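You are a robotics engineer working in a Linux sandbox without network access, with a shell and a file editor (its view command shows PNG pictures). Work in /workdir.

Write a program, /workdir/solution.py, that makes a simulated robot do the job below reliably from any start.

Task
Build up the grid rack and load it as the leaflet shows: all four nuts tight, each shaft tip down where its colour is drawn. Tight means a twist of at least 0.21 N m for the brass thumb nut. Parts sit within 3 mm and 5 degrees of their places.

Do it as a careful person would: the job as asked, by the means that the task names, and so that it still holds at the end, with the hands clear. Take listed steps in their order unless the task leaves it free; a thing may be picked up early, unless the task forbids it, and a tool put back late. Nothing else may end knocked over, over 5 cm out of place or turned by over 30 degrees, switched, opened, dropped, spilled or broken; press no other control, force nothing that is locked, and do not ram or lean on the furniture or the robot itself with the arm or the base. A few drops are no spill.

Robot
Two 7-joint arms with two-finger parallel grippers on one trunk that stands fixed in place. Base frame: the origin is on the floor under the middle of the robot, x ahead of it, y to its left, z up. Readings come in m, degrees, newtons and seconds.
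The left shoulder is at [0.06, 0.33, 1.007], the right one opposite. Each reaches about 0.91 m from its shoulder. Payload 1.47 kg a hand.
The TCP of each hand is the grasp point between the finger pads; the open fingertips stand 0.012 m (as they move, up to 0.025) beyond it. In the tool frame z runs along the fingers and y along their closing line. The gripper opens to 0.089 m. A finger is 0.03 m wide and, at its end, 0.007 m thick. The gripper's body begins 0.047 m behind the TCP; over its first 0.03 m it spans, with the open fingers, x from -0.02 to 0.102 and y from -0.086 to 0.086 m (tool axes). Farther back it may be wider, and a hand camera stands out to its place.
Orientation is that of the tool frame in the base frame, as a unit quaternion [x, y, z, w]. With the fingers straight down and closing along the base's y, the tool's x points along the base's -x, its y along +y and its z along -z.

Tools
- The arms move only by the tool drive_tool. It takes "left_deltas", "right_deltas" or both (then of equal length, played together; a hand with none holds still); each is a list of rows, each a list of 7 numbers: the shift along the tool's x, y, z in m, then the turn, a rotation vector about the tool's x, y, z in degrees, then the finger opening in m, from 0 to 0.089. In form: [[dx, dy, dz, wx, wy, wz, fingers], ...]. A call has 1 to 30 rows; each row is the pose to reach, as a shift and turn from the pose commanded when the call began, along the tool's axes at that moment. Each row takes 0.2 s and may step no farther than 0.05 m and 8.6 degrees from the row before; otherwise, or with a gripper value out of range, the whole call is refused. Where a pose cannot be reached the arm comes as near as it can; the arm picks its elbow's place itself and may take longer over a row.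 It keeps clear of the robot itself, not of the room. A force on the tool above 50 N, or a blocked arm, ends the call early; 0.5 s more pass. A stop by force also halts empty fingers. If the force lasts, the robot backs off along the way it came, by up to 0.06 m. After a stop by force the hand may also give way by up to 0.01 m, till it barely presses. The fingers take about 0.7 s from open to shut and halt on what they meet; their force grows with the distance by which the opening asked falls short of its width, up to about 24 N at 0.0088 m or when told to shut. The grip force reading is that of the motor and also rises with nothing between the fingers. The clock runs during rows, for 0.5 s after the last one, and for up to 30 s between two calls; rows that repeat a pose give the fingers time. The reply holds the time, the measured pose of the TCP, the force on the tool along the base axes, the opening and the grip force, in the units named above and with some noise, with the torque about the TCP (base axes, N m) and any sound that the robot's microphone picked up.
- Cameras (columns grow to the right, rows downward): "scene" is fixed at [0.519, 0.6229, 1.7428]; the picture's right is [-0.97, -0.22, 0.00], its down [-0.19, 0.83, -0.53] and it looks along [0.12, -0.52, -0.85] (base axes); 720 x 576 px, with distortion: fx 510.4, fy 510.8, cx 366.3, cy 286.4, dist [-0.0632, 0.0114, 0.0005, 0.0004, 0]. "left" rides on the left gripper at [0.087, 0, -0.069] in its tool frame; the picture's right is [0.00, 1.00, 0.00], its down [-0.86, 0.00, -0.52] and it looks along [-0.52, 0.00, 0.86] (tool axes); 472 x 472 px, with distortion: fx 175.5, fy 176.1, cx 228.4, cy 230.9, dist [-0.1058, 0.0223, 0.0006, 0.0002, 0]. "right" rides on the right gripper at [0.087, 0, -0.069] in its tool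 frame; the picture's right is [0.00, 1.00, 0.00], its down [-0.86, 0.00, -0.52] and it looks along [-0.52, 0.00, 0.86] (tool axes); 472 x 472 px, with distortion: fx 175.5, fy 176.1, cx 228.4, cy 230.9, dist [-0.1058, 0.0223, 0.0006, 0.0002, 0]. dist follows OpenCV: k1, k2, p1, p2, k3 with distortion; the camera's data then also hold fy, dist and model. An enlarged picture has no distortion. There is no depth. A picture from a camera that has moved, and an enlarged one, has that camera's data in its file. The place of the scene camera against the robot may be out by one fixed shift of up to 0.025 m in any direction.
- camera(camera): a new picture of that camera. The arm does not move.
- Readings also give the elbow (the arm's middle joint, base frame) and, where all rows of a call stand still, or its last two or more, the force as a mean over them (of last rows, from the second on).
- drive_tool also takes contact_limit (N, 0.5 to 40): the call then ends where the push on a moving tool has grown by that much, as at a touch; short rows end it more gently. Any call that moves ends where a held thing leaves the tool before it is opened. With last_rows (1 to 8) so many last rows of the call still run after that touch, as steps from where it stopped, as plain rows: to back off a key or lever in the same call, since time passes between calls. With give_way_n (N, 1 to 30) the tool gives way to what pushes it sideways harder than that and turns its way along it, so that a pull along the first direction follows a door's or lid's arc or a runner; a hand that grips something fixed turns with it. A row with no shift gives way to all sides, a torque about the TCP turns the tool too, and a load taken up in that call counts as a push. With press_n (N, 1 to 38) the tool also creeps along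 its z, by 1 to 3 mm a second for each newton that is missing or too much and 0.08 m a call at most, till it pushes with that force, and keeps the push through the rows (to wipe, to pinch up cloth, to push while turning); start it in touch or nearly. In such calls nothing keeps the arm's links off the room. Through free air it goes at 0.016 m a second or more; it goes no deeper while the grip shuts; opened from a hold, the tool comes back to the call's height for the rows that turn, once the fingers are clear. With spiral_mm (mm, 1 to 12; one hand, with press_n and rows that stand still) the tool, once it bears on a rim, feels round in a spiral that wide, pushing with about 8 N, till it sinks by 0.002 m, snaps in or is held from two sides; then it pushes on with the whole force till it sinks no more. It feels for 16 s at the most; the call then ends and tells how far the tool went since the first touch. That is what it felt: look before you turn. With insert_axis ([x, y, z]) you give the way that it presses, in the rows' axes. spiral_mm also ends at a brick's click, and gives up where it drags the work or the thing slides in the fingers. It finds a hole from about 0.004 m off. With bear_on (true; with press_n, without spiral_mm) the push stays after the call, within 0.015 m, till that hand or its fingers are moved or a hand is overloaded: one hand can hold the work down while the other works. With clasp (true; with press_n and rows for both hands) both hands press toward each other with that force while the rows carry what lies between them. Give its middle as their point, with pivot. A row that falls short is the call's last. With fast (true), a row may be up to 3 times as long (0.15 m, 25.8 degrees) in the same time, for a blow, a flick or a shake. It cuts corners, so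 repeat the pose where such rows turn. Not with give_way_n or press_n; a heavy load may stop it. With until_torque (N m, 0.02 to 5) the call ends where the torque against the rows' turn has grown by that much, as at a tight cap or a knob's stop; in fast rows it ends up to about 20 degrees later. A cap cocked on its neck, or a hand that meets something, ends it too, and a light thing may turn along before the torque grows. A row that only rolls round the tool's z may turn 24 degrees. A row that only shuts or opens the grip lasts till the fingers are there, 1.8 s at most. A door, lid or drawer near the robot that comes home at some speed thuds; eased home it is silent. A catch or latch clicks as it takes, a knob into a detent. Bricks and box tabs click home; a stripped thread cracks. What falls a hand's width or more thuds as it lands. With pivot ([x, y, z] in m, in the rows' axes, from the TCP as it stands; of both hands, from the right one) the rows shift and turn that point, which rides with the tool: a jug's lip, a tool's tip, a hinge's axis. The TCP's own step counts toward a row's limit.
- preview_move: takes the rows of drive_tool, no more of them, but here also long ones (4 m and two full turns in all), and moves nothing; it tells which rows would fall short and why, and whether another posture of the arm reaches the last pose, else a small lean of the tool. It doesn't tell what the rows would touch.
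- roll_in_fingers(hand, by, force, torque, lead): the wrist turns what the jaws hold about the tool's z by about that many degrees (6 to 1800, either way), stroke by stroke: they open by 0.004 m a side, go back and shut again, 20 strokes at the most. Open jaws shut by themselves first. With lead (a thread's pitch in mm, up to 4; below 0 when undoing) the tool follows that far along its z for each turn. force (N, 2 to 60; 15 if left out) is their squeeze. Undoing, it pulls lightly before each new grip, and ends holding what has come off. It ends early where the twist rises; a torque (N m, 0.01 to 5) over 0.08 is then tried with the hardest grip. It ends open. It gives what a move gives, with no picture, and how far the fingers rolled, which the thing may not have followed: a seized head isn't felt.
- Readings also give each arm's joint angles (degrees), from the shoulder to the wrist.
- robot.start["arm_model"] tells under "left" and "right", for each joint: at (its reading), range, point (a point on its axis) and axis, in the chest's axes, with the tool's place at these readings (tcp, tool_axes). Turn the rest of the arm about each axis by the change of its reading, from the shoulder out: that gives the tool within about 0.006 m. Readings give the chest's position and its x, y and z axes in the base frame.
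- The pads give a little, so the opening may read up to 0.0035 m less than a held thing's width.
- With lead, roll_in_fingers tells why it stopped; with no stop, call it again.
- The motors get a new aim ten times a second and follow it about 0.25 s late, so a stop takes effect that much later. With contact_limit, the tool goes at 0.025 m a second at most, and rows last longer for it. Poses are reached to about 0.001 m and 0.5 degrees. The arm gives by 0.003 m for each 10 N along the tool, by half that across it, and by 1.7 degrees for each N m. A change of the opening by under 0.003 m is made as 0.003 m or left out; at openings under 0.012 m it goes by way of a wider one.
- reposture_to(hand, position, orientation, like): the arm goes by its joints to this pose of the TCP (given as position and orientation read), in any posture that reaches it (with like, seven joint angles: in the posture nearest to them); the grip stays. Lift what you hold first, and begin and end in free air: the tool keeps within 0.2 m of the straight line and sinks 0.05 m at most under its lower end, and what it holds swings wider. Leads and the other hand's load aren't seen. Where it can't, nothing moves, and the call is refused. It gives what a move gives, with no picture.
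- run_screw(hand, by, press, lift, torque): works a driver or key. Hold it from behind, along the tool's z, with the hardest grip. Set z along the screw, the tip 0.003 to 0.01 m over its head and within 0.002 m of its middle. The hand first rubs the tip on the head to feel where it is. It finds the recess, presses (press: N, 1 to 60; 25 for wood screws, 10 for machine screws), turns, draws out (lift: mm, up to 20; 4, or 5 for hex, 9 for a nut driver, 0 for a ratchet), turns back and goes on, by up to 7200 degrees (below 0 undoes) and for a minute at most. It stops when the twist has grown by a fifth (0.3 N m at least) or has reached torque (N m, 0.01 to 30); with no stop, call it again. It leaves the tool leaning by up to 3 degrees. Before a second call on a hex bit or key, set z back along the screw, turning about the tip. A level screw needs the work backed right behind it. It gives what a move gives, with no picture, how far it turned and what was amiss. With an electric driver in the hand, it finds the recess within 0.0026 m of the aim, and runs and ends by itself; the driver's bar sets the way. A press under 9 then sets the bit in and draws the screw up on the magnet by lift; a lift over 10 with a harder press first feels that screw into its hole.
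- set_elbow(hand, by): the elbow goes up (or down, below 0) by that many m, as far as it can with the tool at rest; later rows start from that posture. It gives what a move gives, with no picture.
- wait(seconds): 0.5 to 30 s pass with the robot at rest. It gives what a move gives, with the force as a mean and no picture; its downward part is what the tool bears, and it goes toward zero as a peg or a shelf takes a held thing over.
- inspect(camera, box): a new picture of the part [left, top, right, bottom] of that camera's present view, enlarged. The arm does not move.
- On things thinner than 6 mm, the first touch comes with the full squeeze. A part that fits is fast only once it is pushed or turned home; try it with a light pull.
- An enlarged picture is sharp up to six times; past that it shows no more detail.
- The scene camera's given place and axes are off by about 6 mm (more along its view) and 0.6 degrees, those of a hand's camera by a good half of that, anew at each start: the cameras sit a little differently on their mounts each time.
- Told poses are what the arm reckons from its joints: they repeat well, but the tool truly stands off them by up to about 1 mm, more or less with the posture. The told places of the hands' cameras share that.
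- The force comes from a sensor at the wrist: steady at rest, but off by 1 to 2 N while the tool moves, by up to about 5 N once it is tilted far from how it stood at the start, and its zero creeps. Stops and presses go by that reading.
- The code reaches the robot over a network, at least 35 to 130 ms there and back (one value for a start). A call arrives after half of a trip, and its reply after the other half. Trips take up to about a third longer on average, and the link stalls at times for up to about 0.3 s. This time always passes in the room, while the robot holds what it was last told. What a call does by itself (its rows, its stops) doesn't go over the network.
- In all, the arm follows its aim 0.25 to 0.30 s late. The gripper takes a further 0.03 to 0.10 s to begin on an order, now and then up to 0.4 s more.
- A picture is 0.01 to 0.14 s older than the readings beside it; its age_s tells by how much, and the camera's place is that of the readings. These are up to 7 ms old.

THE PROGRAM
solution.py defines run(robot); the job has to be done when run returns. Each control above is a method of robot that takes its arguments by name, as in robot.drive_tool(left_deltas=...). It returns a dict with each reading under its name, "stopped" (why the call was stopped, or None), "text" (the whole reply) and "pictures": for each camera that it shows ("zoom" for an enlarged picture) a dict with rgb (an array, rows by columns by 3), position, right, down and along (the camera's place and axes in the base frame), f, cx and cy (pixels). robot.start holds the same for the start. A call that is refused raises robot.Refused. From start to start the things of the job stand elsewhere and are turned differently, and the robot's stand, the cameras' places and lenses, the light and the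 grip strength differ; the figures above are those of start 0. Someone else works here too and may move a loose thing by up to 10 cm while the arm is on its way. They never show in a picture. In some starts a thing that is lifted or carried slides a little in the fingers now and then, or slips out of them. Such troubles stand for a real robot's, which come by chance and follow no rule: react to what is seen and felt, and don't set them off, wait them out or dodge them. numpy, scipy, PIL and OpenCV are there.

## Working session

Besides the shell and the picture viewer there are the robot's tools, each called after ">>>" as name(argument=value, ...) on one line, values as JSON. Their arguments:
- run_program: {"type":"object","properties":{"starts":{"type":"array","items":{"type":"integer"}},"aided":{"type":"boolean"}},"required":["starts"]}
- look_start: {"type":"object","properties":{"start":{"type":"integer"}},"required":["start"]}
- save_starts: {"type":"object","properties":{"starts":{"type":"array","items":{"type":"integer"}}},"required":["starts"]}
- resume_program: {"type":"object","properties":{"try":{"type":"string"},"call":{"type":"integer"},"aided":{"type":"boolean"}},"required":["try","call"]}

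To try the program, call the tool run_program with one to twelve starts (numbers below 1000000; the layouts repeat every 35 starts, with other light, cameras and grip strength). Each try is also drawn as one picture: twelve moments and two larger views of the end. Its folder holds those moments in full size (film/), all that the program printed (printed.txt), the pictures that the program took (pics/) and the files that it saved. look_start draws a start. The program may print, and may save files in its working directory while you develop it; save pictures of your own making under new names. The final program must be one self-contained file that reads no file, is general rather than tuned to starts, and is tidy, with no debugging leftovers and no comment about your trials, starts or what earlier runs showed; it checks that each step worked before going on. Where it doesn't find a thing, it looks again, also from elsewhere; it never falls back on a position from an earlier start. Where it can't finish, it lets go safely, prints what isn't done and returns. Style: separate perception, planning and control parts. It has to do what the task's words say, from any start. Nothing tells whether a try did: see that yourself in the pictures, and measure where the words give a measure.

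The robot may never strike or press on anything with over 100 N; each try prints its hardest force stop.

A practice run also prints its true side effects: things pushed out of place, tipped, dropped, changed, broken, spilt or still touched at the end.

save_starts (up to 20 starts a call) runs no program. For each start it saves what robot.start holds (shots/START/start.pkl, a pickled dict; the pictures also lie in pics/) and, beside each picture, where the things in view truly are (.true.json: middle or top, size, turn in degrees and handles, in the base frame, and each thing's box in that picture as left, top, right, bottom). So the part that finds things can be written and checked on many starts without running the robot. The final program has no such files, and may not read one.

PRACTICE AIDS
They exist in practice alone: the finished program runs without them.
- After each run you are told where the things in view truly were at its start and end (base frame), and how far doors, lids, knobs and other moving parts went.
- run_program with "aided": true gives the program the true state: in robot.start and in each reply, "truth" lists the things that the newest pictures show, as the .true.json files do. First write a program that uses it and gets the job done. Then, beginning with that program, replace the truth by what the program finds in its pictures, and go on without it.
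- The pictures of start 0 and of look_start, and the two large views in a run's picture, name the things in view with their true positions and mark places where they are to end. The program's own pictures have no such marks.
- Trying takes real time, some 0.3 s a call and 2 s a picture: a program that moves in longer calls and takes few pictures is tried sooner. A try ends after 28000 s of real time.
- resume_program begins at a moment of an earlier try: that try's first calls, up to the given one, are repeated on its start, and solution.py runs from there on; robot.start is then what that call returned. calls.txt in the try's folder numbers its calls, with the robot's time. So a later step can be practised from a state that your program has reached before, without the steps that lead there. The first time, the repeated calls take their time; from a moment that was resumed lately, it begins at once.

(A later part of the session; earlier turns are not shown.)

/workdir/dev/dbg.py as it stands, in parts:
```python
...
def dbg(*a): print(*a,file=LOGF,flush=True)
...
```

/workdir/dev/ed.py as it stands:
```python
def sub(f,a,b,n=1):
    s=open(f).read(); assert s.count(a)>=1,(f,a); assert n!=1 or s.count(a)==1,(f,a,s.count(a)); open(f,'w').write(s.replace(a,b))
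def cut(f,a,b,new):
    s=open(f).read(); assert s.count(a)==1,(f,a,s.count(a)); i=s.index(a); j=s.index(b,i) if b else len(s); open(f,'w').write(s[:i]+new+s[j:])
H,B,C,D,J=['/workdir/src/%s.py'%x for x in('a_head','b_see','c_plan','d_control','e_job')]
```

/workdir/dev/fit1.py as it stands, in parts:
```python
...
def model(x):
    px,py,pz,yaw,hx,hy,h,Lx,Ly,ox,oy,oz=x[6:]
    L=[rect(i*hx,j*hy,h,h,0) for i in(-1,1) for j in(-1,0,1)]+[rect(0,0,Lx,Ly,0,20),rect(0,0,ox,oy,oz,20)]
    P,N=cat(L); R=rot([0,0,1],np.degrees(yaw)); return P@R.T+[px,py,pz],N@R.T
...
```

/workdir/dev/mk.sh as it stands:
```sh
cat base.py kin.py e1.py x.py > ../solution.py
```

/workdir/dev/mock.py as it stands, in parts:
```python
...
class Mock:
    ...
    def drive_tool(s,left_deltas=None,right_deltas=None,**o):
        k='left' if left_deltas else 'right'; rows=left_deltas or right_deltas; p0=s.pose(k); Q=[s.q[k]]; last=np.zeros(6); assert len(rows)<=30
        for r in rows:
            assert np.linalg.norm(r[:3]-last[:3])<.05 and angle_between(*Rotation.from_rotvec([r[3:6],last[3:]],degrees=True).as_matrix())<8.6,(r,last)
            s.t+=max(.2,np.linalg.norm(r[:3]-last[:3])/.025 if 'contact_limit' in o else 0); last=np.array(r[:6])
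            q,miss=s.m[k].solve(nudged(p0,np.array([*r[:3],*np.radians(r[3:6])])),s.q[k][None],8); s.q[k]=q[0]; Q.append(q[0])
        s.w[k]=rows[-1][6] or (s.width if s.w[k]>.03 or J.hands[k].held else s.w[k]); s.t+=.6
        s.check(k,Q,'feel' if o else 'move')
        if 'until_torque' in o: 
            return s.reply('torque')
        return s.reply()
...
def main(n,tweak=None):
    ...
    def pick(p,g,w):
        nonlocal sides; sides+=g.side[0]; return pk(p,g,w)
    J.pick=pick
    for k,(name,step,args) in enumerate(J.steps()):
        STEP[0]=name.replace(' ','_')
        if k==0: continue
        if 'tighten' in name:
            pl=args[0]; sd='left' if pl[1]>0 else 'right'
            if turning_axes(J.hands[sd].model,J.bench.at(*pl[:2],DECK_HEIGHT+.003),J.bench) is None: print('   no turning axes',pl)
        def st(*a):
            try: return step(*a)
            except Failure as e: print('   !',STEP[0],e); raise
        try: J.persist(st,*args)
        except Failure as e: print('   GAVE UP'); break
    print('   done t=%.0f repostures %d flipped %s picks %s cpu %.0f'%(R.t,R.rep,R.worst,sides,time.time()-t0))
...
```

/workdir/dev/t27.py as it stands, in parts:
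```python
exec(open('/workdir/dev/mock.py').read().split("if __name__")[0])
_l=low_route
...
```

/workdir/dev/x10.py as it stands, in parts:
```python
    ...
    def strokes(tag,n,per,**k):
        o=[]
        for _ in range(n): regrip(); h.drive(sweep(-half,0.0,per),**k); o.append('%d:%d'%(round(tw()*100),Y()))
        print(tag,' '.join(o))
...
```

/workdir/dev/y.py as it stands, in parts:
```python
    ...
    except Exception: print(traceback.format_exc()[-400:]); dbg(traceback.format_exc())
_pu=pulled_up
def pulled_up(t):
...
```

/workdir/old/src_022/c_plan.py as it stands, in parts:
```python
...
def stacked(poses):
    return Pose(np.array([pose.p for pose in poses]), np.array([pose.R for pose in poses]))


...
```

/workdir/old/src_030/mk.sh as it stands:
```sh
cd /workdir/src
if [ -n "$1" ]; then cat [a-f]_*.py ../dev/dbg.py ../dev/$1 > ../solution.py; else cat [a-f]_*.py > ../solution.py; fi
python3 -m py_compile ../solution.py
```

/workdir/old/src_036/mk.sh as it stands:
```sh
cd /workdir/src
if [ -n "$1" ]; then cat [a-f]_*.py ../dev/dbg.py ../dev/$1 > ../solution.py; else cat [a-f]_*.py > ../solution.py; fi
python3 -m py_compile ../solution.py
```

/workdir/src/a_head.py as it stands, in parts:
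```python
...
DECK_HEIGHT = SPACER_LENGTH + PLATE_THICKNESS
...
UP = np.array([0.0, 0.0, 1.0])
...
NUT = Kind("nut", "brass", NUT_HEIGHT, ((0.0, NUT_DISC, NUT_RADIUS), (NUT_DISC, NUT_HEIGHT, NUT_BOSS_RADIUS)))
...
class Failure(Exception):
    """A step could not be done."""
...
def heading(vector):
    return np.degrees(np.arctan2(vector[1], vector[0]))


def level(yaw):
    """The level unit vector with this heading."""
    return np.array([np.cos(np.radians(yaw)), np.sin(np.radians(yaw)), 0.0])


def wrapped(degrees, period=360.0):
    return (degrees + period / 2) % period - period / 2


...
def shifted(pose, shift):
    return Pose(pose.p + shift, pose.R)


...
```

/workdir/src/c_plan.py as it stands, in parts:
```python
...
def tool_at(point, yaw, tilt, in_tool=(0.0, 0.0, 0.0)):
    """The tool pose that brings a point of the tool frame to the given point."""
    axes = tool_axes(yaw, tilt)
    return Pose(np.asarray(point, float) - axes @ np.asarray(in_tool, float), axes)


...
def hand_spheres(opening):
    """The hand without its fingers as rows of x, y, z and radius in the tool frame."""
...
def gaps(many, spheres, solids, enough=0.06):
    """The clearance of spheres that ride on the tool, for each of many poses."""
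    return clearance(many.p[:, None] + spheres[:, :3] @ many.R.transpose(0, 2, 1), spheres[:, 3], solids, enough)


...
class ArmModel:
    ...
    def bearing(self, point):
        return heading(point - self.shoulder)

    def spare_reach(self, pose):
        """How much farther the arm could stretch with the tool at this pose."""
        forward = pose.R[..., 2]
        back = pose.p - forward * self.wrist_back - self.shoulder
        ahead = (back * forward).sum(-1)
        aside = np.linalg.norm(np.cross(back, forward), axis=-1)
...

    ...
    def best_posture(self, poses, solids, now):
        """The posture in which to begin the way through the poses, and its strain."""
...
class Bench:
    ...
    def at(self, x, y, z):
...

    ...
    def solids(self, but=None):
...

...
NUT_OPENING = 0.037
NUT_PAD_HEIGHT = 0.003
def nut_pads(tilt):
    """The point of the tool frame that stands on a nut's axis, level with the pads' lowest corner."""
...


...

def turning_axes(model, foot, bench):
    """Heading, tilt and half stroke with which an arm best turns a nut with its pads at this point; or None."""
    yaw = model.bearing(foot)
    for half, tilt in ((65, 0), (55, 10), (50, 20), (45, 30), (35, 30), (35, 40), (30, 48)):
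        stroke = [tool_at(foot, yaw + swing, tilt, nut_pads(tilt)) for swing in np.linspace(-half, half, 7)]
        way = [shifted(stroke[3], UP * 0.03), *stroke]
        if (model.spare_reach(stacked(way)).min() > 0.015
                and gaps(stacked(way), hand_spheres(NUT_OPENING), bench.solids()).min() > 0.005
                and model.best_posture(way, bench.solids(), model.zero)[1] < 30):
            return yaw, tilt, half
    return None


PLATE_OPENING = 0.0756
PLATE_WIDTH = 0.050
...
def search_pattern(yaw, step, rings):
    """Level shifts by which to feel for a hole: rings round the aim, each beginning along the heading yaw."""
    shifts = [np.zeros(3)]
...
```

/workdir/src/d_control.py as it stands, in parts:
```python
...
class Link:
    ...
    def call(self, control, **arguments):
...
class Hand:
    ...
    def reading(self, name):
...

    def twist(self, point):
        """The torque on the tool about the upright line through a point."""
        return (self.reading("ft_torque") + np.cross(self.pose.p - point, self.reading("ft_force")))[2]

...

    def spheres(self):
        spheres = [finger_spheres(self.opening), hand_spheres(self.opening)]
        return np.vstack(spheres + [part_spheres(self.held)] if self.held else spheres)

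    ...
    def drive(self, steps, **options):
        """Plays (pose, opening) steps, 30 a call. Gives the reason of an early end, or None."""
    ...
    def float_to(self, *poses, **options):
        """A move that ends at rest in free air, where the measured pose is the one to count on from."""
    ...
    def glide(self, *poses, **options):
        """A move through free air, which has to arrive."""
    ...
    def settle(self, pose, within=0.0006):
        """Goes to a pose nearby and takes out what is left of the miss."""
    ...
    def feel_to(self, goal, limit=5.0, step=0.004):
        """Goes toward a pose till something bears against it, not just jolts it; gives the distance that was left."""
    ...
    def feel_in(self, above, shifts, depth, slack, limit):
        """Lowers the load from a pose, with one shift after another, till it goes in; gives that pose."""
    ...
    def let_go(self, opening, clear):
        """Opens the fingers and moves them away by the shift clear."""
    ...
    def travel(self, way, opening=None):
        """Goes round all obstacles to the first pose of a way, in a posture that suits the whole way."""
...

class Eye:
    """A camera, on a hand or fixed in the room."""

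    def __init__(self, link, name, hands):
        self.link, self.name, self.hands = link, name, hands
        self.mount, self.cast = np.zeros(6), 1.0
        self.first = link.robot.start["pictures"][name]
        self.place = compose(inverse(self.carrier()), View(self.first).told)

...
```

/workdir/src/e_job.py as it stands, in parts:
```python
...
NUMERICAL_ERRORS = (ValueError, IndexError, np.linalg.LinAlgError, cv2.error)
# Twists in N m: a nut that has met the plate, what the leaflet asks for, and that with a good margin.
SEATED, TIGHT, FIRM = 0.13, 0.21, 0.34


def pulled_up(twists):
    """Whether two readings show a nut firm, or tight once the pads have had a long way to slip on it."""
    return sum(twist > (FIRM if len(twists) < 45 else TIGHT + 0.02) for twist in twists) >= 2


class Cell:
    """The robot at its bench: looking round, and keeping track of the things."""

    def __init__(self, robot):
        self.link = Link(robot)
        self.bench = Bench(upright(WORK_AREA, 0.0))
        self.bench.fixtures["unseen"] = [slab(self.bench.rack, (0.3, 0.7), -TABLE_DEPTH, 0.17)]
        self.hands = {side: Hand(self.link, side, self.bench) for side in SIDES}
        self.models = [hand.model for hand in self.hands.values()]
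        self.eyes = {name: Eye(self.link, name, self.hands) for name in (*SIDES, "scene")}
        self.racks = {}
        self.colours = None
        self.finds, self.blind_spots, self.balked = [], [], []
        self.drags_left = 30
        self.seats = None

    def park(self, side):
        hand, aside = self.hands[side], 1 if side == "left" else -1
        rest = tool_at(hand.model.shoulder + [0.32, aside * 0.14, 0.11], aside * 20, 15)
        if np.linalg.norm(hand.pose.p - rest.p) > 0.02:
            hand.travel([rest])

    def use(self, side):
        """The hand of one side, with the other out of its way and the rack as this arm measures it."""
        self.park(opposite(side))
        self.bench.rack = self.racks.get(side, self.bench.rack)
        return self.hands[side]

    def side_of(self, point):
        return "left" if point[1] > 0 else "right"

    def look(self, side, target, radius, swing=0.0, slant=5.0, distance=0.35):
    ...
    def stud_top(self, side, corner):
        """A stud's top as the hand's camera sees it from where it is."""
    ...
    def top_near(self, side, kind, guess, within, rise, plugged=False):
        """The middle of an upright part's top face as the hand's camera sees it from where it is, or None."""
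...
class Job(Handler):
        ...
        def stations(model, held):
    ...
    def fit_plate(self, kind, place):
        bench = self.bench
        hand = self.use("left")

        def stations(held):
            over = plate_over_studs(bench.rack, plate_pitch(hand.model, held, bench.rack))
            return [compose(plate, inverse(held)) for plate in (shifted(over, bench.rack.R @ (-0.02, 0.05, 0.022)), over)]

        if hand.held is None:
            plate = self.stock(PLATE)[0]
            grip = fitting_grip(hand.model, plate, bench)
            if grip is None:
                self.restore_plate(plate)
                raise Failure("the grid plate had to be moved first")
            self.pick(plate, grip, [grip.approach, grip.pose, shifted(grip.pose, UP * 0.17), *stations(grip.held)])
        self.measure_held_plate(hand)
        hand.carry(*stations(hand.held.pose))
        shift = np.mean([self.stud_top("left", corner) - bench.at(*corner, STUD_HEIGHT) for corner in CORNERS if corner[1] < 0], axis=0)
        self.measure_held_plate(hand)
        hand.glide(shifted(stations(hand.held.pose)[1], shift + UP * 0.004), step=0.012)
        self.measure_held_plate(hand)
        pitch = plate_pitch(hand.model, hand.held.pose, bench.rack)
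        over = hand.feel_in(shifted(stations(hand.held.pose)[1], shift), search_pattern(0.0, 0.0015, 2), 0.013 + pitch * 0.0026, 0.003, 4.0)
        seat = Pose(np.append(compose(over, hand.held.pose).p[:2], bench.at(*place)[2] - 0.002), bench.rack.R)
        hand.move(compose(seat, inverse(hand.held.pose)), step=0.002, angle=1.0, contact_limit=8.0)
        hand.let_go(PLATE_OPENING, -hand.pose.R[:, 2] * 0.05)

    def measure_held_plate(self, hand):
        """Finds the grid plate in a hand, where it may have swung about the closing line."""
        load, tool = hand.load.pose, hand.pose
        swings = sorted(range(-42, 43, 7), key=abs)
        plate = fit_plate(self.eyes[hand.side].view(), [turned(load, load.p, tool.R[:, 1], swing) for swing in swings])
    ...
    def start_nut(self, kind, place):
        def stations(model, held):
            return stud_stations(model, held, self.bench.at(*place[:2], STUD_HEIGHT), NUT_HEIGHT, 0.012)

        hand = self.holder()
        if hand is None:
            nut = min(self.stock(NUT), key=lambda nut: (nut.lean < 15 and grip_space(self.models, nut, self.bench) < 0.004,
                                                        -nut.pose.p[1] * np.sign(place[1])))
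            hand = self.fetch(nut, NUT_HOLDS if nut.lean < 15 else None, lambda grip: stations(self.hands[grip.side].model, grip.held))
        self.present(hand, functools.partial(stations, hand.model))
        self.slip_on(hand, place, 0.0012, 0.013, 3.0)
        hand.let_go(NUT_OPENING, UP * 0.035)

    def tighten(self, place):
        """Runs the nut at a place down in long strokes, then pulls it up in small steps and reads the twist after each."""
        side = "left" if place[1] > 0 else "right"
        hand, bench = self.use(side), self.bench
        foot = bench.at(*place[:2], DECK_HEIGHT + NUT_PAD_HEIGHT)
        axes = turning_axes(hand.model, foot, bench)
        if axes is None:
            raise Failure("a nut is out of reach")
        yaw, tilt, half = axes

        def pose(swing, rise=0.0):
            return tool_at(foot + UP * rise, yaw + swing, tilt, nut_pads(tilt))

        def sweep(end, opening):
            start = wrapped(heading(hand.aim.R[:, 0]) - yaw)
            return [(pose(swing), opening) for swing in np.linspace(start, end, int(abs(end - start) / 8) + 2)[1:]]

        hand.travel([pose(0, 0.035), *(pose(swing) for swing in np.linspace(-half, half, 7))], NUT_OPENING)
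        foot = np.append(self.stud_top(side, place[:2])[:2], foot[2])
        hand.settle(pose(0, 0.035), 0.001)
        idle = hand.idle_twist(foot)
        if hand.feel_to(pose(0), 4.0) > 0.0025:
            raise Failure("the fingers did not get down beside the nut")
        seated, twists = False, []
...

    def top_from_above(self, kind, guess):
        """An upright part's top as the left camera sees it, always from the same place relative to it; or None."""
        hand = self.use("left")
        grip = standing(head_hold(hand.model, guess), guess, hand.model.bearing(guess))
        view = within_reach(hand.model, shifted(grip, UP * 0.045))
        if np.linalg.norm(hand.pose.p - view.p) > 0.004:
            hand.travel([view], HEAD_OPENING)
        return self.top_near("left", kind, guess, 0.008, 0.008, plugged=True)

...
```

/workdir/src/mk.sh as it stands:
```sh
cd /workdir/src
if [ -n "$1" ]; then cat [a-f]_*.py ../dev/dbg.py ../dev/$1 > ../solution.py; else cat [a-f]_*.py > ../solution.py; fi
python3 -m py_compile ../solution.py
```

```bash
cd /workdir; cat > /tmp/e1.py <<'EOF'
exec(open('/workdir/dev/ed.py').read())
cut(C,'def turning_axes(','PLATE_OPENING = ','''class Stroke(namedtuple("Stroke", "foot yaw tilt half")):
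    """How the tool swings, by up to half either way, about the upright line through the foot of a nut."""

    def pose(self, swing, rise=0.0):
        return tool_at(self.foot + UP * rise, self.yaw + swing, self.tilt, nut_pads(self.tilt))

    def swing(self, pose):
        return wrapped(heading(pose.R[:, 0]) - self.yaw)

    def way(self):
        return [self.pose(0, HOVER), *(self.pose(swing) for swing in np.linspace(-self.half, self.half, 7))]


def turning_stroke(model, foot, bench):
    """The longest stroke with which an arm can turn a nut with its pads at this point."""
    for half, tilt in ((65, 0), (55, 10), (50, 20), (45, 30), (35, 30), (35, 40), (30, 48)):
        stroke = Stroke(foot, model.bearing(foot), tilt, half)
        way = stroke.way()
        if (model.spare_reach(stacked(way)).min() > 0.015
                and gaps(stacked(way), hand_spheres(NUT_OPENING), bench.solids()).min() > 0.005
                and model.best_posture(way, bench.solids(), model.zero)[1] < 30):
            return stroke
    raise Failure("a nut is out of reach")


''')
sub(C,'class Stroke(namedtuple','HOVER = 0.035\n\n\nclass Stroke(namedtuple')
cut(D,'    def twist(self, point):','    def spheres(self):','')
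sub(D,'class Eye:','''# Twists in N m: a nut that has met the plate, what the leaflet asks for, and that with a good margin.
SEATED, TIGHT, FIRM = 0.13, 0.21, 0.32


def shows(twists, level):
    """Whether more than one reading lies above a level."""
    return sum(twist > level for twist in twists) >= 2


class Spanner:
    """A hand over a thumb nut, which it turns stroke by stroke while it reads the twist."""

    def __init__(self, hand, stroke):
        self.hand, self.stroke, self.half = hand, stroke, stroke.half
        self.idle = [self.idle_torque(swing) for swing in (-self.half, self.half)]

    def torque(self):
        hand = self.hand
        return (hand.reading("ft_torque") + np.cross(hand.pose.p - self.stroke.foot, hand.reading("ft_force")))[2]

    def idle_torque(self, swing):
        """What the torque about the stud reads at this swing while the tool touches nothing."""
        self.hand.glide(self.stroke.pose(swing, HOVER))
        readings = []
        for _ in range(4):
            self.hand.link.call("wait", seconds=0.5)
            readings.append(self.torque())
        return np.mean(readings)

    def twist(self):
        return self.torque() - np.interp(self.stroke.swing(self.hand.pose), (-self.half, self.half), self.idle)

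    def sweep(self, end, opening, angle=8):
        start = self.stroke.swing(self.hand.aim)
        return [(self.stroke.pose(swing), opening) for swing in np.linspace(start, end, int(abs(end - start) / angle) + 2)[1:]]

    def regrip(self):
        hand = self.hand
        hand.drive([(hand.aim, NUT_OPENING), *self.sweep(self.half, NUT_OPENING), (self.stroke.pose(self.half), 0.0)])

    def spin(self):
        """Makes one stroke; whether the nut resisted."""
        self.regrip()
        return bool(self.hand.drive(self.sweep(-self.half, 0.0), until_torque=TIGHT)) or self.twist() > SEATED

    def inch(self):
        """Makes one stroke in small steps, and gives the twist after each."""
        self.regrip()
        for swing in np.arange(self.half - 4, -self.half, -4):
            self.hand.drive([(self.stroke.pose(swing), 0.0)])
            yield self.twist()

    def nip(self):
        """Makes brisk strokes. The pads slip, but take the nut a little farther than in a slow pull."""
        for _ in range(int(np.ceil(140 / self.half))):
            self.regrip()
            self.hand.drive(self.sweep(-self.half, 0.0, 24), fast=True)

    def run_home(self):
        """Runs the nut down and pulls it up; whether it took the twist that counts as tight."""
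        seated, twists = False, []
        for _ in range(int(5 * 360 / self.half)):
            if not seated:
                seated, twists = self.spin(), []
                continue
            for twist in self.inch():
                twists.append(twist)
                if shows(twists, FIRM):
                    return True
            seated = max(twists[-10:]) > SEATED
            if seated and sum(twist > SEATED for twist in twists) >= (12 if shows(twists, TIGHT) else 60):
                self.nip()
                return shows(twists, TIGHT)
        return False

    def tighten(self):
        """Goes down beside the nut, runs it home and comes away again; whether it is tight."""
        hand, stroke = self.hand, self.stroke
        hand.glide(stroke.pose(0, HOVER))
        hand.settle(stroke.pose(0, HOVER), 0.001)
        if hand.feel_to(stroke.pose(0), 4.0) > 0.0025:
            raise Failure("the fingers did not get down beside the nut")
        tight = self.run_home()
        hand.drive([(hand.aim, NUT_OPENING), *self.sweep(0.0, NUT_OPENING)])
        hand.glide(stroke.pose(0, HOVER))
        return tight


class Eye:''')
cut(J,'# Twists in N m','class Cell:','\n\n')
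cut(J,'    def tighten(self, place):','    def top_from_above(','''    def tighten(self, place):
        """Tightens the nut at a place, and looks whether it has come down onto the grid plate."""
        hand, top = self.use("left" if place[1] > 0 else "right"), self.bench.at(*place)
        stroke = turning_stroke(hand.model, self.bench.at(*place[:2], DECK_HEIGHT + NUT_PAD_HEIGHT), self.bench)
        hand.travel(stroke.way(), NUT_OPENING)
        stroke = stroke._replace(foot=np.append(self.stud_top(hand.side, place[:2])[:2], stroke.foot[2]))
        if not Spanner(hand, stroke).tighten():
            raise Failure("the nut did not get tight")
        for swing in (0, stroke.half / 2, -stroke.half / 2):
            hand.settle(stroke.pose(swing, HOVER), 0.002)
            seen = self.top_near(hand.side, NUT, top, 0.004, 0.012, plugged=True)
            if seen is not None and seen[2] < top[2] + 0.007:
                return
        raise Failure("the nut is not seen down on the grid plate")

''')
sub(J,'''        over = hand.feel_in(shifted(stations(hand.held.pose)[1], shift), search_pattern(0.0, 0.0015, 2), 0.013 + pitch * 0.0026, 0.003, 4.0)
''','''        try:
            over = hand.feel_in(shifted(stations(hand.held.pose)[1], shift), search_pattern(0.0, 0.0015, 2),
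                                0.013 + pitch * 0.0026, 0.003, 4.0)
        except Failure:
            if hand.held:  # The plate may have swung and be on two studs: levelling it takes it off them.
                self.measure_held_plate(hand)
                hand.float_to(shifted(stations(hand.held.pose)[1], shift + UP * 0.004), step=0.002, angle=1.0)
            raise
''')
sub(J,'hand.let_go(NUT_OPENING, UP * 0.035)','hand.let_go(NUT_OPENING, UP * HOVER)')
Y='/workdir/dev/y.py'
sub(Y,'turning_axes','turning_stroke')
cut(Y,'_pu=pulled_up','','''_in=Spanner.inch
def _inch(s):
    o=[]
    try:
        for t in _in(s): o.append(round(t*100)); yield t
    finally: dbg('TW',s.half,s.stroke.tilt,np.round(s.idle,2),o)
Spanner.inch=_inch
_ni=Spanner.nip
def _nip(s): dbg('NIP'); _ni(s)
Spanner.nip=_nip
''')
M='/workdir/dev/mock.py'
sub(M,"            if turning_axes(J.hands[sd].model,J.bench.at(*pl[:2],DECK_HEIGHT+.003),J.bench) is None: print('   no turning axes',pl)","            print('   stroke',turning_stroke(J.hands[sd].model,J.bench.at(*pl[:2],DECK_HEIGHT+.003),J.bench)[2:])")
sub(M,"as_matrix())<8.6,","as_matrix())<(25.8 if o.get('fast') else 8.6),")
EOF
python /tmp/e1.py; sed -n 1,20p src/e_job.py; grep -n "def plate_pitch" -A14 src/c_plan.py; OMP_NUM_THREADS=1 python dev/mock.py 0; head -42 dev/y.py; cat dev/dbg.py
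```

```text
# ---------------------------------------------------------------------------
# The job
# ---------------------------------------------------------------------------
WORK_AREA = np.array([0.72, 0.0, 0.78])
# Views are given by the swing round the target and the slant from straight down.
CALIBRATION_VIEWS = [(0, 10), (45, 25), (60, 15), (0, 3), (-60, 15), (-45, 25)]
LOOKOUTS = [(0.0, 0.0, DECK_HEIGHT), *itertools.product((-0.1, 0.12), (-0.52, -0.26, 0.0, 0.26, 0.52), [0.0])]
PLATE_SLOPES = [(x, y) for y in (0, 14, -14, 28, -28) for x in (0, -13, -26, -39, -52, 13, 26, 39)]
TRIES = 10
NUMERICAL_ERRORS = (ValueError, IndexError, np.linalg.LinAlgError, cv2.error)


class Cell:
    """The robot at its bench: looking round, and keeping track of the things."""

    def __init__(self, robot):
        self.link = Link(robot)
        self.bench = Bench(upright(WORK_AREA, 0.0))
        self.bench.fixtures["unseen"] = [slab(self.bench.rack, (0.3, 0.7), -TABLE_DEPTH, 0.17)]
        self.hands = {side: Hand(self.link, side, self.bench) for side in SIDES}
891:def plate_pitch(model, held, rack):
892-    """How far the held grid plate has to be pitched for the arm to get it over the studs."""
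893-    return next((pitch for pitch in range(4) if model.spare_reach(compose(plate_over_studs(rack, pitch), inverse(held))) > 0.008), 4)
894-
895-
896-def head_hold(model, seat):
897-    """A shaft's frame in the tool's, for the steepest hold on its head with which the arm gets it over a seat."""
898-    options = [inverse(among(HEAD_HOLDS.poses, k)) for k in range(len(HEAD_HOLDS.merits))]
899-    return next((held for held in options
900-                 if model.spare_reach(standing(held, seat + UP * 0.16, model.bearing(seat))) > 0.02), options[-1])
901-
902-
903-def side_post(model, bench):
904-    """The tool pose from which an arm's camera sees the side of a part that hangs over the rack."""
905-    aside = np.sign(model.shoulder[1])
start 0 [0.72 0.08 0.78]
   stroke (30, 35)
   CLOSE tighten_nut_1 right move gap -0 (0..-0) other 435 [ 0.793 -0.04   0.921]
   CLOSE tighten_nut_1 right move gap -0 (-0..-0) other 539 [ 0.793 -0.04   0.921]
   CLOSE tighten_nut_1 right move gap -0 (-0..-0) other 533 [ 0.793 -0.04   0.921]
   CLOSE tighten_nut_1 right move gap -0 (-0..-0) other 527 [ 0.793 -0.04   0.921]
   CLOSE tighten_nut_1 right move gap -0 (-0..-0) other 522 [ 0.793 -0.04   0.921]
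   CLOSE tighten_nut_1 right move gap -0 (-0..-0) other 516 [ 0.793 -0.04   0.921]
   CLOSE tighten_nut_1 right move gap -0 (-0..-0) other 511 [ 0.793 -0.04   0.921]
   CLOSE tighten_nut_1 right move gap -0 (-0..0) other 505 [ 0.792 -0.04   0.921]
   CLOSE tighten_nut_1 right move gap -0 (0..-0) other 439 [ 0.792 -0.039  0.921]
   CLOSE tighten_nut_1 right move gap -0 (-0..-0) other 439 [ 0.793 -0.04   0.921]
   CLOSE tighten_nut_1 right move gap -0 (-0..-0) other 435 [ 0.793 -0.04   0.921]
   CLOSE tighten_nut_1 right move gap -0 (-0..-0) other 435 [ 0.793 -0.04   0.921]
   CLOSE tighten_nut_1 right move gap -0 (-0..-0) other 434 [ 0.793 -0.04   0.921]
   stroke (20, 50)
   CLOSE tighten_nut_2 left move gap -0 (-0..-0) other 447 [0.793 0.199 0.92 ]
   CLOSE tighten_nut_2 left move gap -0 (-0..-0) other 447 [0.793 0.199 0.92 ]
   CLOSE tighten_nut_2 left move gap -0 (-0..-0) other 449 [0.793 0.199 0.92 ]
   CLOSE tighten_nut_2 left move gap -0 (-0..-0) other 447 [0.793 0.199 0.92 ]
   CLOSE tighten_nut_2 left move gap -0 (-0..-0) other 447 [0.793 0.199 0.92 ]
   CLOSE tighten_nut_2 left move gap -0 (-0..-0) other 447 [0.793 0.199 0.92 ]
   CLOSE tighten_nut_2 left move gap -0 (-0..-0) other 447 [0.793 0.199 0.92 ]
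   CLOSE tighten_nut_2 left move gap -0 (-0..-0) other 448 [0.793 0.199 0.92 ]
   CLOSE tighten_nut_2 left move gap -0 (-0..-0) other 450 [0.793 0.199 0.92 ]
   CLOSE tighten_nut_2 left move gap -0 (-0..-0) other 453 [0.793 0.199 0.92 ]
   CLOSE tighten_nut_2 left move gap -0 (-0..-0) other 456 [0.793 0.199 0.92 ]
   CLOSE tighten_nut_2 left move gap -0 (-0..-0) other 459 [0.793 0.199 0.92 ]
   CLOSE tighten_nut_2 left move gap -0 (-0..-0) other 460 [0.793 0.199 0.92 ]
   CLOSE tighten_nut_2 left move gap -0 (-0..-0) other 462 [0.793 0.199 0.92 ]
   CLOSE tighten_nut_2 left move gap -0 (-0..-0) other 465 [0.793 0.199 0.92 ]
   CLOSE tighten_nut_2 left move gap -0 (-0..-0) other 467 [0.793 0.199 0.92 ]
   CLOSE tighten_nut_2 left move gap -0 (-0..-0) other 469 [0.793 0.199 0.92 ]
   CLOSE tighten_nut_2 left move gap -0 (-0..-0) other 471 [0.793 0.199 0.92 ]
   CLOSE tighten_nut_2 left move gap -0 (-0..-0) other 474 [0.793 0.199 0.92 ]
   CLOSE tighten_nut_2 left move gap -0 (-0..-0) other 476 [0.793 0.199 0.92 ]
   CLOSE tighten_nut_2 left move gap -0 (-0..-0) other 478 [0.793 0.2   0.92 ]
   CLOSE tighten_nut_2 left move gap -0 (-0..-0) other 481 [0.793 0.2   0.92 ]
   CLOSE tighten_nut_2 left move gap -0 (-0..-0) other 483 [0.793 0.2   0.92 ]
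   CLOSE tighten_nut_2 left move gap -0 (-0..-0) other 485 [0.793 0.2   0.92 ]
   CLOSE tighten_nut_2 left move gap -0 (-0..-0) other 488 [0.793 0.2   0.92 ]
   CLOSE tighten_nut_2 left move gap -0 (-0..-0) other 490 [0.793 0.2   0.92 ]
   CLOSE tighten_nut_2 left move gap -0 (-0..-0) other 447 [0.793 0.199 0.92 ]
   CLOSE tighten_nut_2 left move gap -0 (-0..-0) other 447 [0.793 0.199 0.92 ]
   CLOSE tighten_nut_2 left move gap -1 (-0..-1) other 448 [0.793 0.199 0.92 ]
   stroke (0, 65)
   CLOSE tighten_nut_3 right move gap -1 (-1..-1) other 438 [ 0.646 -0.039  0.917]
   CLOSE tighten_nut_3 right move gap -1 (-1..-1) other 432 [ 0.646 -0.039  0.917]
   CLOSE tighten_nut_3 right move gap -1 (-1..-1) other 441 [ 0.646 -0.039  0.917]
   CLOSE tighten_nut_3 right move gap -1 (-1..-1) other 443 [ 0.646 -0.039  0.917]
   CLOSE tighten_nut_3 right move gap -1 (-1..-1) other 442 [ 0.646 -0.039  0.917]
   CLOSE tighten_nut_3 right move gap -1 (-1..-1) other 442 [ 0.646 -0.039  0.917]
   CLOSE tighten_nut_3 right move gap -1 (-1..-1) other 442 [ 0.646 -0.039  0.917]
   CLOSE tighten_nut_3 right move gap -1 (-1..-1) other 441 [ 0.646 -0.039  0.917]
   CLOSE tighten_nut_3 right move gap -1 (-1..-1) other 441 [ 0.646 -0.039  0.917]
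   CLOSE tighten_nut_3 right move gap -1 (-1..-1) other 441 [ 0.646 -0.039  0.917]
   CLOSE tighten_nut_3 right move gap -1 (-1..-1) other 440 [ 0.646 -0.039  0.917]
   CLOSE tighten_nut_3 right move gap -1 (-1..-1) other 440 [ 0.646 -0.039  0.917]
   CLOSE tighten_nut_3 right move gap -1 (-1..-1) other 440 [ 0.646 -0.039  0.917]
   CLOSE tighten_nut_3 right move gap -1 (-1..-1) other 439 [ 0.646 -0.039  0.917]
   CLOSE tighten_nut_3 right move gap -1 (-1..-1) other 439 [ 0.646 -0.039  0.917]
   CLOSE tighten_nut_3 right move gap -1 (-1..-1) other 439 [ 0.646 -0.039  0.917]
   CLOSE tighten_nut_3 right move gap -1 (-1..-1) other 438 [ 0.646 -0.039  0.917]
   CLOSE tighten_nut_3 right move gap -1 (-1..-1) other 438 [ 0.646 -0.039  0.917]
   CLOSE tighten_nut_3 right move gap -1 (-1..-1) other 438 [ 0.646 -0.039  0.917]
   CLOSE tighten_nut_3 right move gap -1 (-1..-1) other 438 [ 0.646 -0.039  0.917]
   CLOSE tighten_nut_3 right move gap -1 (-1..-1) other 437 [ 0.646 -0.039  0.917]
   CLOSE tighten_nut_3 right move gap -1 (-1..-1) other 437 [ 0.646 -0.039  0.917]
   CLOSE tighten_nut_3 right move gap -1 (-1..-1) other 437 [ 0.646 -0.039  0.917]
   CLOSE tighten_nut_3 right move gap -1 (-1..-1) other 436 [ 0.646 -0.039  0.917]
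   CLOSE tighten_nut_3 right move gap -1 (-1..-1) other 436 [ 0.646 -0.039  0.917]
   CLOSE tighten_nut_3 right move gap -1 (-1..-1) other 436 [ 0.646 -0.039  0.917]
   CLOSE tighten_nut_3 right move gap -1 (-1..-1) other 435 [ 0.646 -0.039  0.918]
   CLOSE tighten_nut_3 right move gap -1 (-1..-1) other 435 [ 0.646 -0.039  0.918]
   CLOSE tighten_nut_3 right move gap -1 (-1..-1) other 435 [ 0.646 -0.039  0.918]
   CLOSE tighten_nut_3 right move gap -1 (-1..-1) other 434 [ 0.646 -0.039  0.918]
   CLOSE tighten_nut_3 right move gap -1 (-1..-1) other 434 [ 0.646 -0.039  0.918]
   CLOSE tighten_nut_3 right move gap -1 (-1..-0) other 434 [ 0.646 -0.039  0.918]
   CLOSE tighten_nut_3 right move gap -1 (-0..-1) other 433 [ 0.646 -0.039  0.918]
   CLOSE tighten_nut_3 right move gap -1 (-1..-1) other 433 [ 0.646 -0.039  0.918]
   CLOSE tighten_nut_3 right move gap -1 (-1..-1) other 433 [ 0.647 -0.039  0.918]
   CLOSE tighten_nut_3 right move gap -1 (-1..-1) other 433 [ 0.647 -0.039  0.918]
   CLOSE tighten_nut_3 right move gap -1 (-1..-1) other 433 [ 0.647 -0.039  0.918]
   stroke (0, 65)
   CLOSE tighten_nut_4 left move gap -1 (-1..-1) other 473 [0.646 0.199 0.917]
   CLOSE tighten_nut_4 left move gap -1 (-1..-1) other 473 [0.646 0.199 0.917]
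   CLOSE tighten_nut_4 left move gap -1 (-1..-1) other 473 [0.646 0.199 0.917]
   CLOSE tighten_nut_4 left move gap -1 (-1..-1) other 474 [0.646 0.199 0.917]
   CLOSE tighten_nut_4 left move gap -1 (-1..-1) other 475 [0.646 0.199 0.917]
   CLOSE tighten_nut_4 left move gap -1 (-1..-1) other 476 [0.646 0.199 0.917]
   CLOSE tighten_nut_4 left move gap -1 (-1..-1) other 477 [0.646 0.199 0.917]
   CLOSE tighten_nut_4 left move gap -1 (-1..-1) other 478 [0.646 0.199 0.917]
   CLOSE tighten_nut_4 left move gap -1 (-1..-1) other 479 [0.646 0.199 0.917]
   CLOSE tighten_nut_4 left move gap -1 (-1..-1) other 480 [0.646 0.199 0.917]
   CLOSE tighten_nut_4 left move gap -1 (-1..-1) other 481 [0.646 0.199 0.917]
   CLOSE tighten_nut_4 left move gap -1 (-1..-1) other 482 [0.646 0.199 0.917]
   CLOSE tighten_nut_4 left move gap -1 (-1..-1) other 482 [0.646 0.199 0.917]
   CLOSE tighten_nut_4 left move gap -1 (-1..-1) other 483 [0.646 0.199 0.917]
   CLOSE tighten_nut_4 left move gap -1 (-1..-1) other 483 [0.646 0.199 0.917]
   CLOSE tighten_nut_4 left move gap -1 (-1..-1) other 484 [0.646 0.199 0.917]
   CLOSE tighten_nut_4 left move gap -1 (-1..-1) other 484 [0.646 0.199 0.917]
   CLOSE tighten_nut_4 left move gap -1 (-1..-1) other 485 [0.646 0.199 0.917]
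   CLOSE tighten_nut_4 left move gap -1 (-1..-1) other 485 [0.646 0.199 0.917]
   CLOSE tighten_nut_4 left move gap -1 (-1..-1) other 486 [0.646 0.199 0.917]
   CLOSE tighten_nut_4 left move gap -1 (-1..-1) other 486 [0.646 0.199 0.917]
   CLOSE tighten_nut_4 left move gap -1 (-1..-1) other 487 [0.646 0.199 0.917]
   CLOSE tighten_nut_4 left move gap -1 (-1..-1) other 487 [0.646 0.199 0.917]
   CLOSE tighten_nut_4 left move gap -1 (-1..-1) other 488 [0.646 0.199 0.917]
   CLOSE tighten_nut_4 left move gap -1 (-1..-1) other 488 [0.646 0.199 0.917]
   CLOSE tighten_nut_4 left move gap -1 (-1..-1) other 489 [0.646 0.199 0.917]
   CLOSE tighten_nut_4 left move gap -1 (-1..-1) other 489 [0.646 0.199 0.917]
   CLOSE tighten_nut_4 left move gap -1 (-1..-1) other 490 [0.646 0.199 0.917]
   CLOSE tighten_nut_4 left move gap -1 (-1..-1) other 490 [0.646 0.199 0.917]
   CLOSE tighten_nut_4 left move gap -1 (-1..-1) other 491 [0.646 0.199 0.917]
   CLOSE tighten_nut_4 left move gap -1 (-1..-1) other 491 [0.646 0.199 0.917]
   CLOSE tighten_nut_4 left move gap -1 (-1..-1) other 492 [0.646 0.199 0.917]
   CLOSE tighten_nut_4 left move gap -1 (-1..-1) other 492 [0.646 0.199 0.917]
   CLOSE tighten_nut_4 left move gap -1 (-1..-1) other 493 [0.646 0.199 0.917]
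   CLOSE tighten_nut_4 left move gap -1 (-1..-1) other 473 [0.646 0.199 0.917]
   CLOSE tighten_nut_4 left move gap -1 (-1..-1) other 473 [0.646 0.199 0.917]
   CLOSE tighten_nut_4 left move gap -1 (-1..-1) other 473 [0.646 0.199 0.918]
   done t=1166 repostures 26 flipped [] picks lllllrlrlrrrrrr cpu 34
import traceback
def fmt(x):
    if isinstance(x,Part): return '%s%s ax%s'%(x.kind.name[:5],(x.middle*1e3).round(1).tolist(),x.pose.R[:,2].round(3).tolist())
    if isinstance(x,Kind): return x.name
    if isinstance(x,Grip): return 'G(%s %s sp%.1f m%.1f)'%(x.side,fmt(x.pose),x.space*1e3,x.merit)
    if isinstance(x,Pose): return 'P(%s z%s)'%((x.p*1e3).round(1).tolist(),x.R[:,2].round(3).tolist())
    if isinstance(x,np.ndarray): return str((x*1e3).round(1).tolist()) if x.size<=3 else 'arr'
    if isinstance(x,(list,tuple)): return '['+' '.join(fmt(y) for y in x[:6])+']'
    if isinstance(x,(float,np.floating)): return '%.4g'%x
    if isinstance(x,(str,int,type(None),np.bool_)): return str(x)
    return type(x).__name__
DEPTH=[0]
def spy(owner,name,top=False,args=True):
    g=globals(); f=g[name] if owner is None else getattr(owner,name)
    def w(*a,**k):
        if top: dbg('==',name,fmt([x for x in a[1:] if not isinstance(x,list)]))
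        DEPTH[0]+=owner is None; t0=time.process_time()
        try: r=f(*a,**k)
        except Failure as e:
            if top and not getattr(e,'told',0): dbg('!!',name,e); e.told=1
            raise
        except Exception as e:
            if not getattr(e,'told',0): dbg('!! BUG',traceback.format_exc()); print('BUG',JOB.link.robot.n,name,repr(e)); e.told=1
            raise
        finally: DEPTH[0]-=owner is None
        if DEPTH[0]==0 and not top: dbg('>>',name,fmt([x for x in a if isinstance(x,(Pose,Part,Kind)) or (isinstance(x,np.ndarray) and x.size==3)]) if args else '','->',fmt(r).replace(', ',','),'%.1fs'%(time.process_time()-t0))
        return r
    if owner is None: g[name]=w
    else: setattr(owner,name,w)
def eyed(name):
    f=getattr(Eye,name)
    def w(s,*a):
        v=f(s,*a); n=s.link.robot.n; T=s.link.readings.get('truth') or []
        d=dict(v.__dict__,rgb=cv2.imencode('.png',v.rgb.clip(0,255).astype(np.uint8))[1],told=tuple(v.told),pose=tuple(v.pose),tool=tuple(s.carrier()),truth=T,args=a,rack=tuple(JOB.bench.rack))
        with open('views.pkl','ab') as o: pickle.dump((n,d),o)
        if a and a[1]<.12:
            for t in T:
                if np.linalg.norm(np.array(t['centre'])[:2]-a[0][:2])<.025: dbg('   T',t['name'][-9:],t['centre'],'yaw',t['yaw'],'tilt',t['tilt'],t['foot_top_z'])
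        return v
    setattr(Eye,name,w)
def snap(n):
    b=JOB.bench; P=lambda L:[(p.kind.name,tuple(p.pose)) for p in L]
import time, pickle
from PIL import Image
np.set_printoptions(precision=4, suppress=True, linewidth=200)
LOGF=open('log.txt','w')
def dbg(*a): print(*a,file=LOGF,flush=True)
CAP=[2200]
class Log:
    STD=('time_s','left_position','left_orientation','left_ft_','left_opening','left_grasp','left_joint ','left_elbow','right_position','right_orientation','right_ft_','right_opening','right_grasp','right_joint ','right_elbow','chest ','left joints allow','right joints allow','left_mean','right_mean')
    def __init__(s,r): s.r=r; s.start=r.start; s.Refused=r.Refused; s.n=0; s.f=LOGF
    def __getattr__(s,k):
        f=getattr(s.r,k)
        def g(**kw):
            s.n+=1
            if s.n>CAP[0]: raise RuntimeError('call cap')
            r=f(**kw); x=[l.replace('the force on the tool changed by as much as was asked; the commanded pose now lies on the row\'s line, as far along as the tool got','CONTACT') for l in r['text'].split('\n') if not l.startswith(s.STD)]
            if k in('inspect','camera'): s.f.write('#%d %s %s\n'%(s.n,k,kw)); return r
            o={a:(len(b) if a.endswith('deltas') else b) for a,b in kw.items() if a not in('position','orientation','like')}
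            sd='left' if ('left_deltas' in kw or kw.get('hand')=='left') else 'right' if k!='wait' else getattr(s,'sd','left'); s.sd=sd
            if 'time_s' in r: s.f.write('#%d t%.0f %s %s p%s q%s F%s T%s w%s g%s %s\n'%(s.n,r['time_s'],k,o,r[sd+'_position'],[round(a) for a in r[sd+'_joint angles']],r[sd+'_ft_force'],r[sd+'_ft_torque'],r[sd+'_opening'],r[sd+'_grasp_force'],' | '.join(x))); s.f.flush()
            return r
        return g
def show(h,tag=''):
    dbg(tag,h.side[0],'t',h.link.readings['time_s'],'p',h.pose.p,'q',h.joints.round().astype(int),'F',h.reading('ft_force'),'T',h.reading('ft_torque'),'w',h.opening)
def shot(link,cam,name,box=None):
    p=link.robot.inspect(camera=cam,box=[int(b) for b in box])['pictures']['zoom'] if box is not None else link.robot.camera(camera=cam)['pictures'][cam]
    Image.fromarray(p['rgb']).save(name+'.png'); pickle.dump(p,open(name+'.pkl','wb')); return p
def tru(link,name,cam='scene'):
    return [t for t in link.robot.camera(camera=cam)['truth'] if name in t['name']]
def enter(h,path,boxes):
    q,c=h.model.best_posture(path,boxes,h.joints); dbg('  enter',h.side,None if q is None else q.round(),round(c,1))
    try: h.reposture(path[0],q)
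    except Failure as e:
        dbg('   refused',e); h.move(path[0]); show(h,'cart')
        try: h.reposture(path[0],q)
        except Failure as e: dbg('   refused again',e)
```

```bash
cd /workdir; sh src/mk.sh y.py; python -m pyflakes solution.py 2>/dev/null | head
```

```text
(no output)
```

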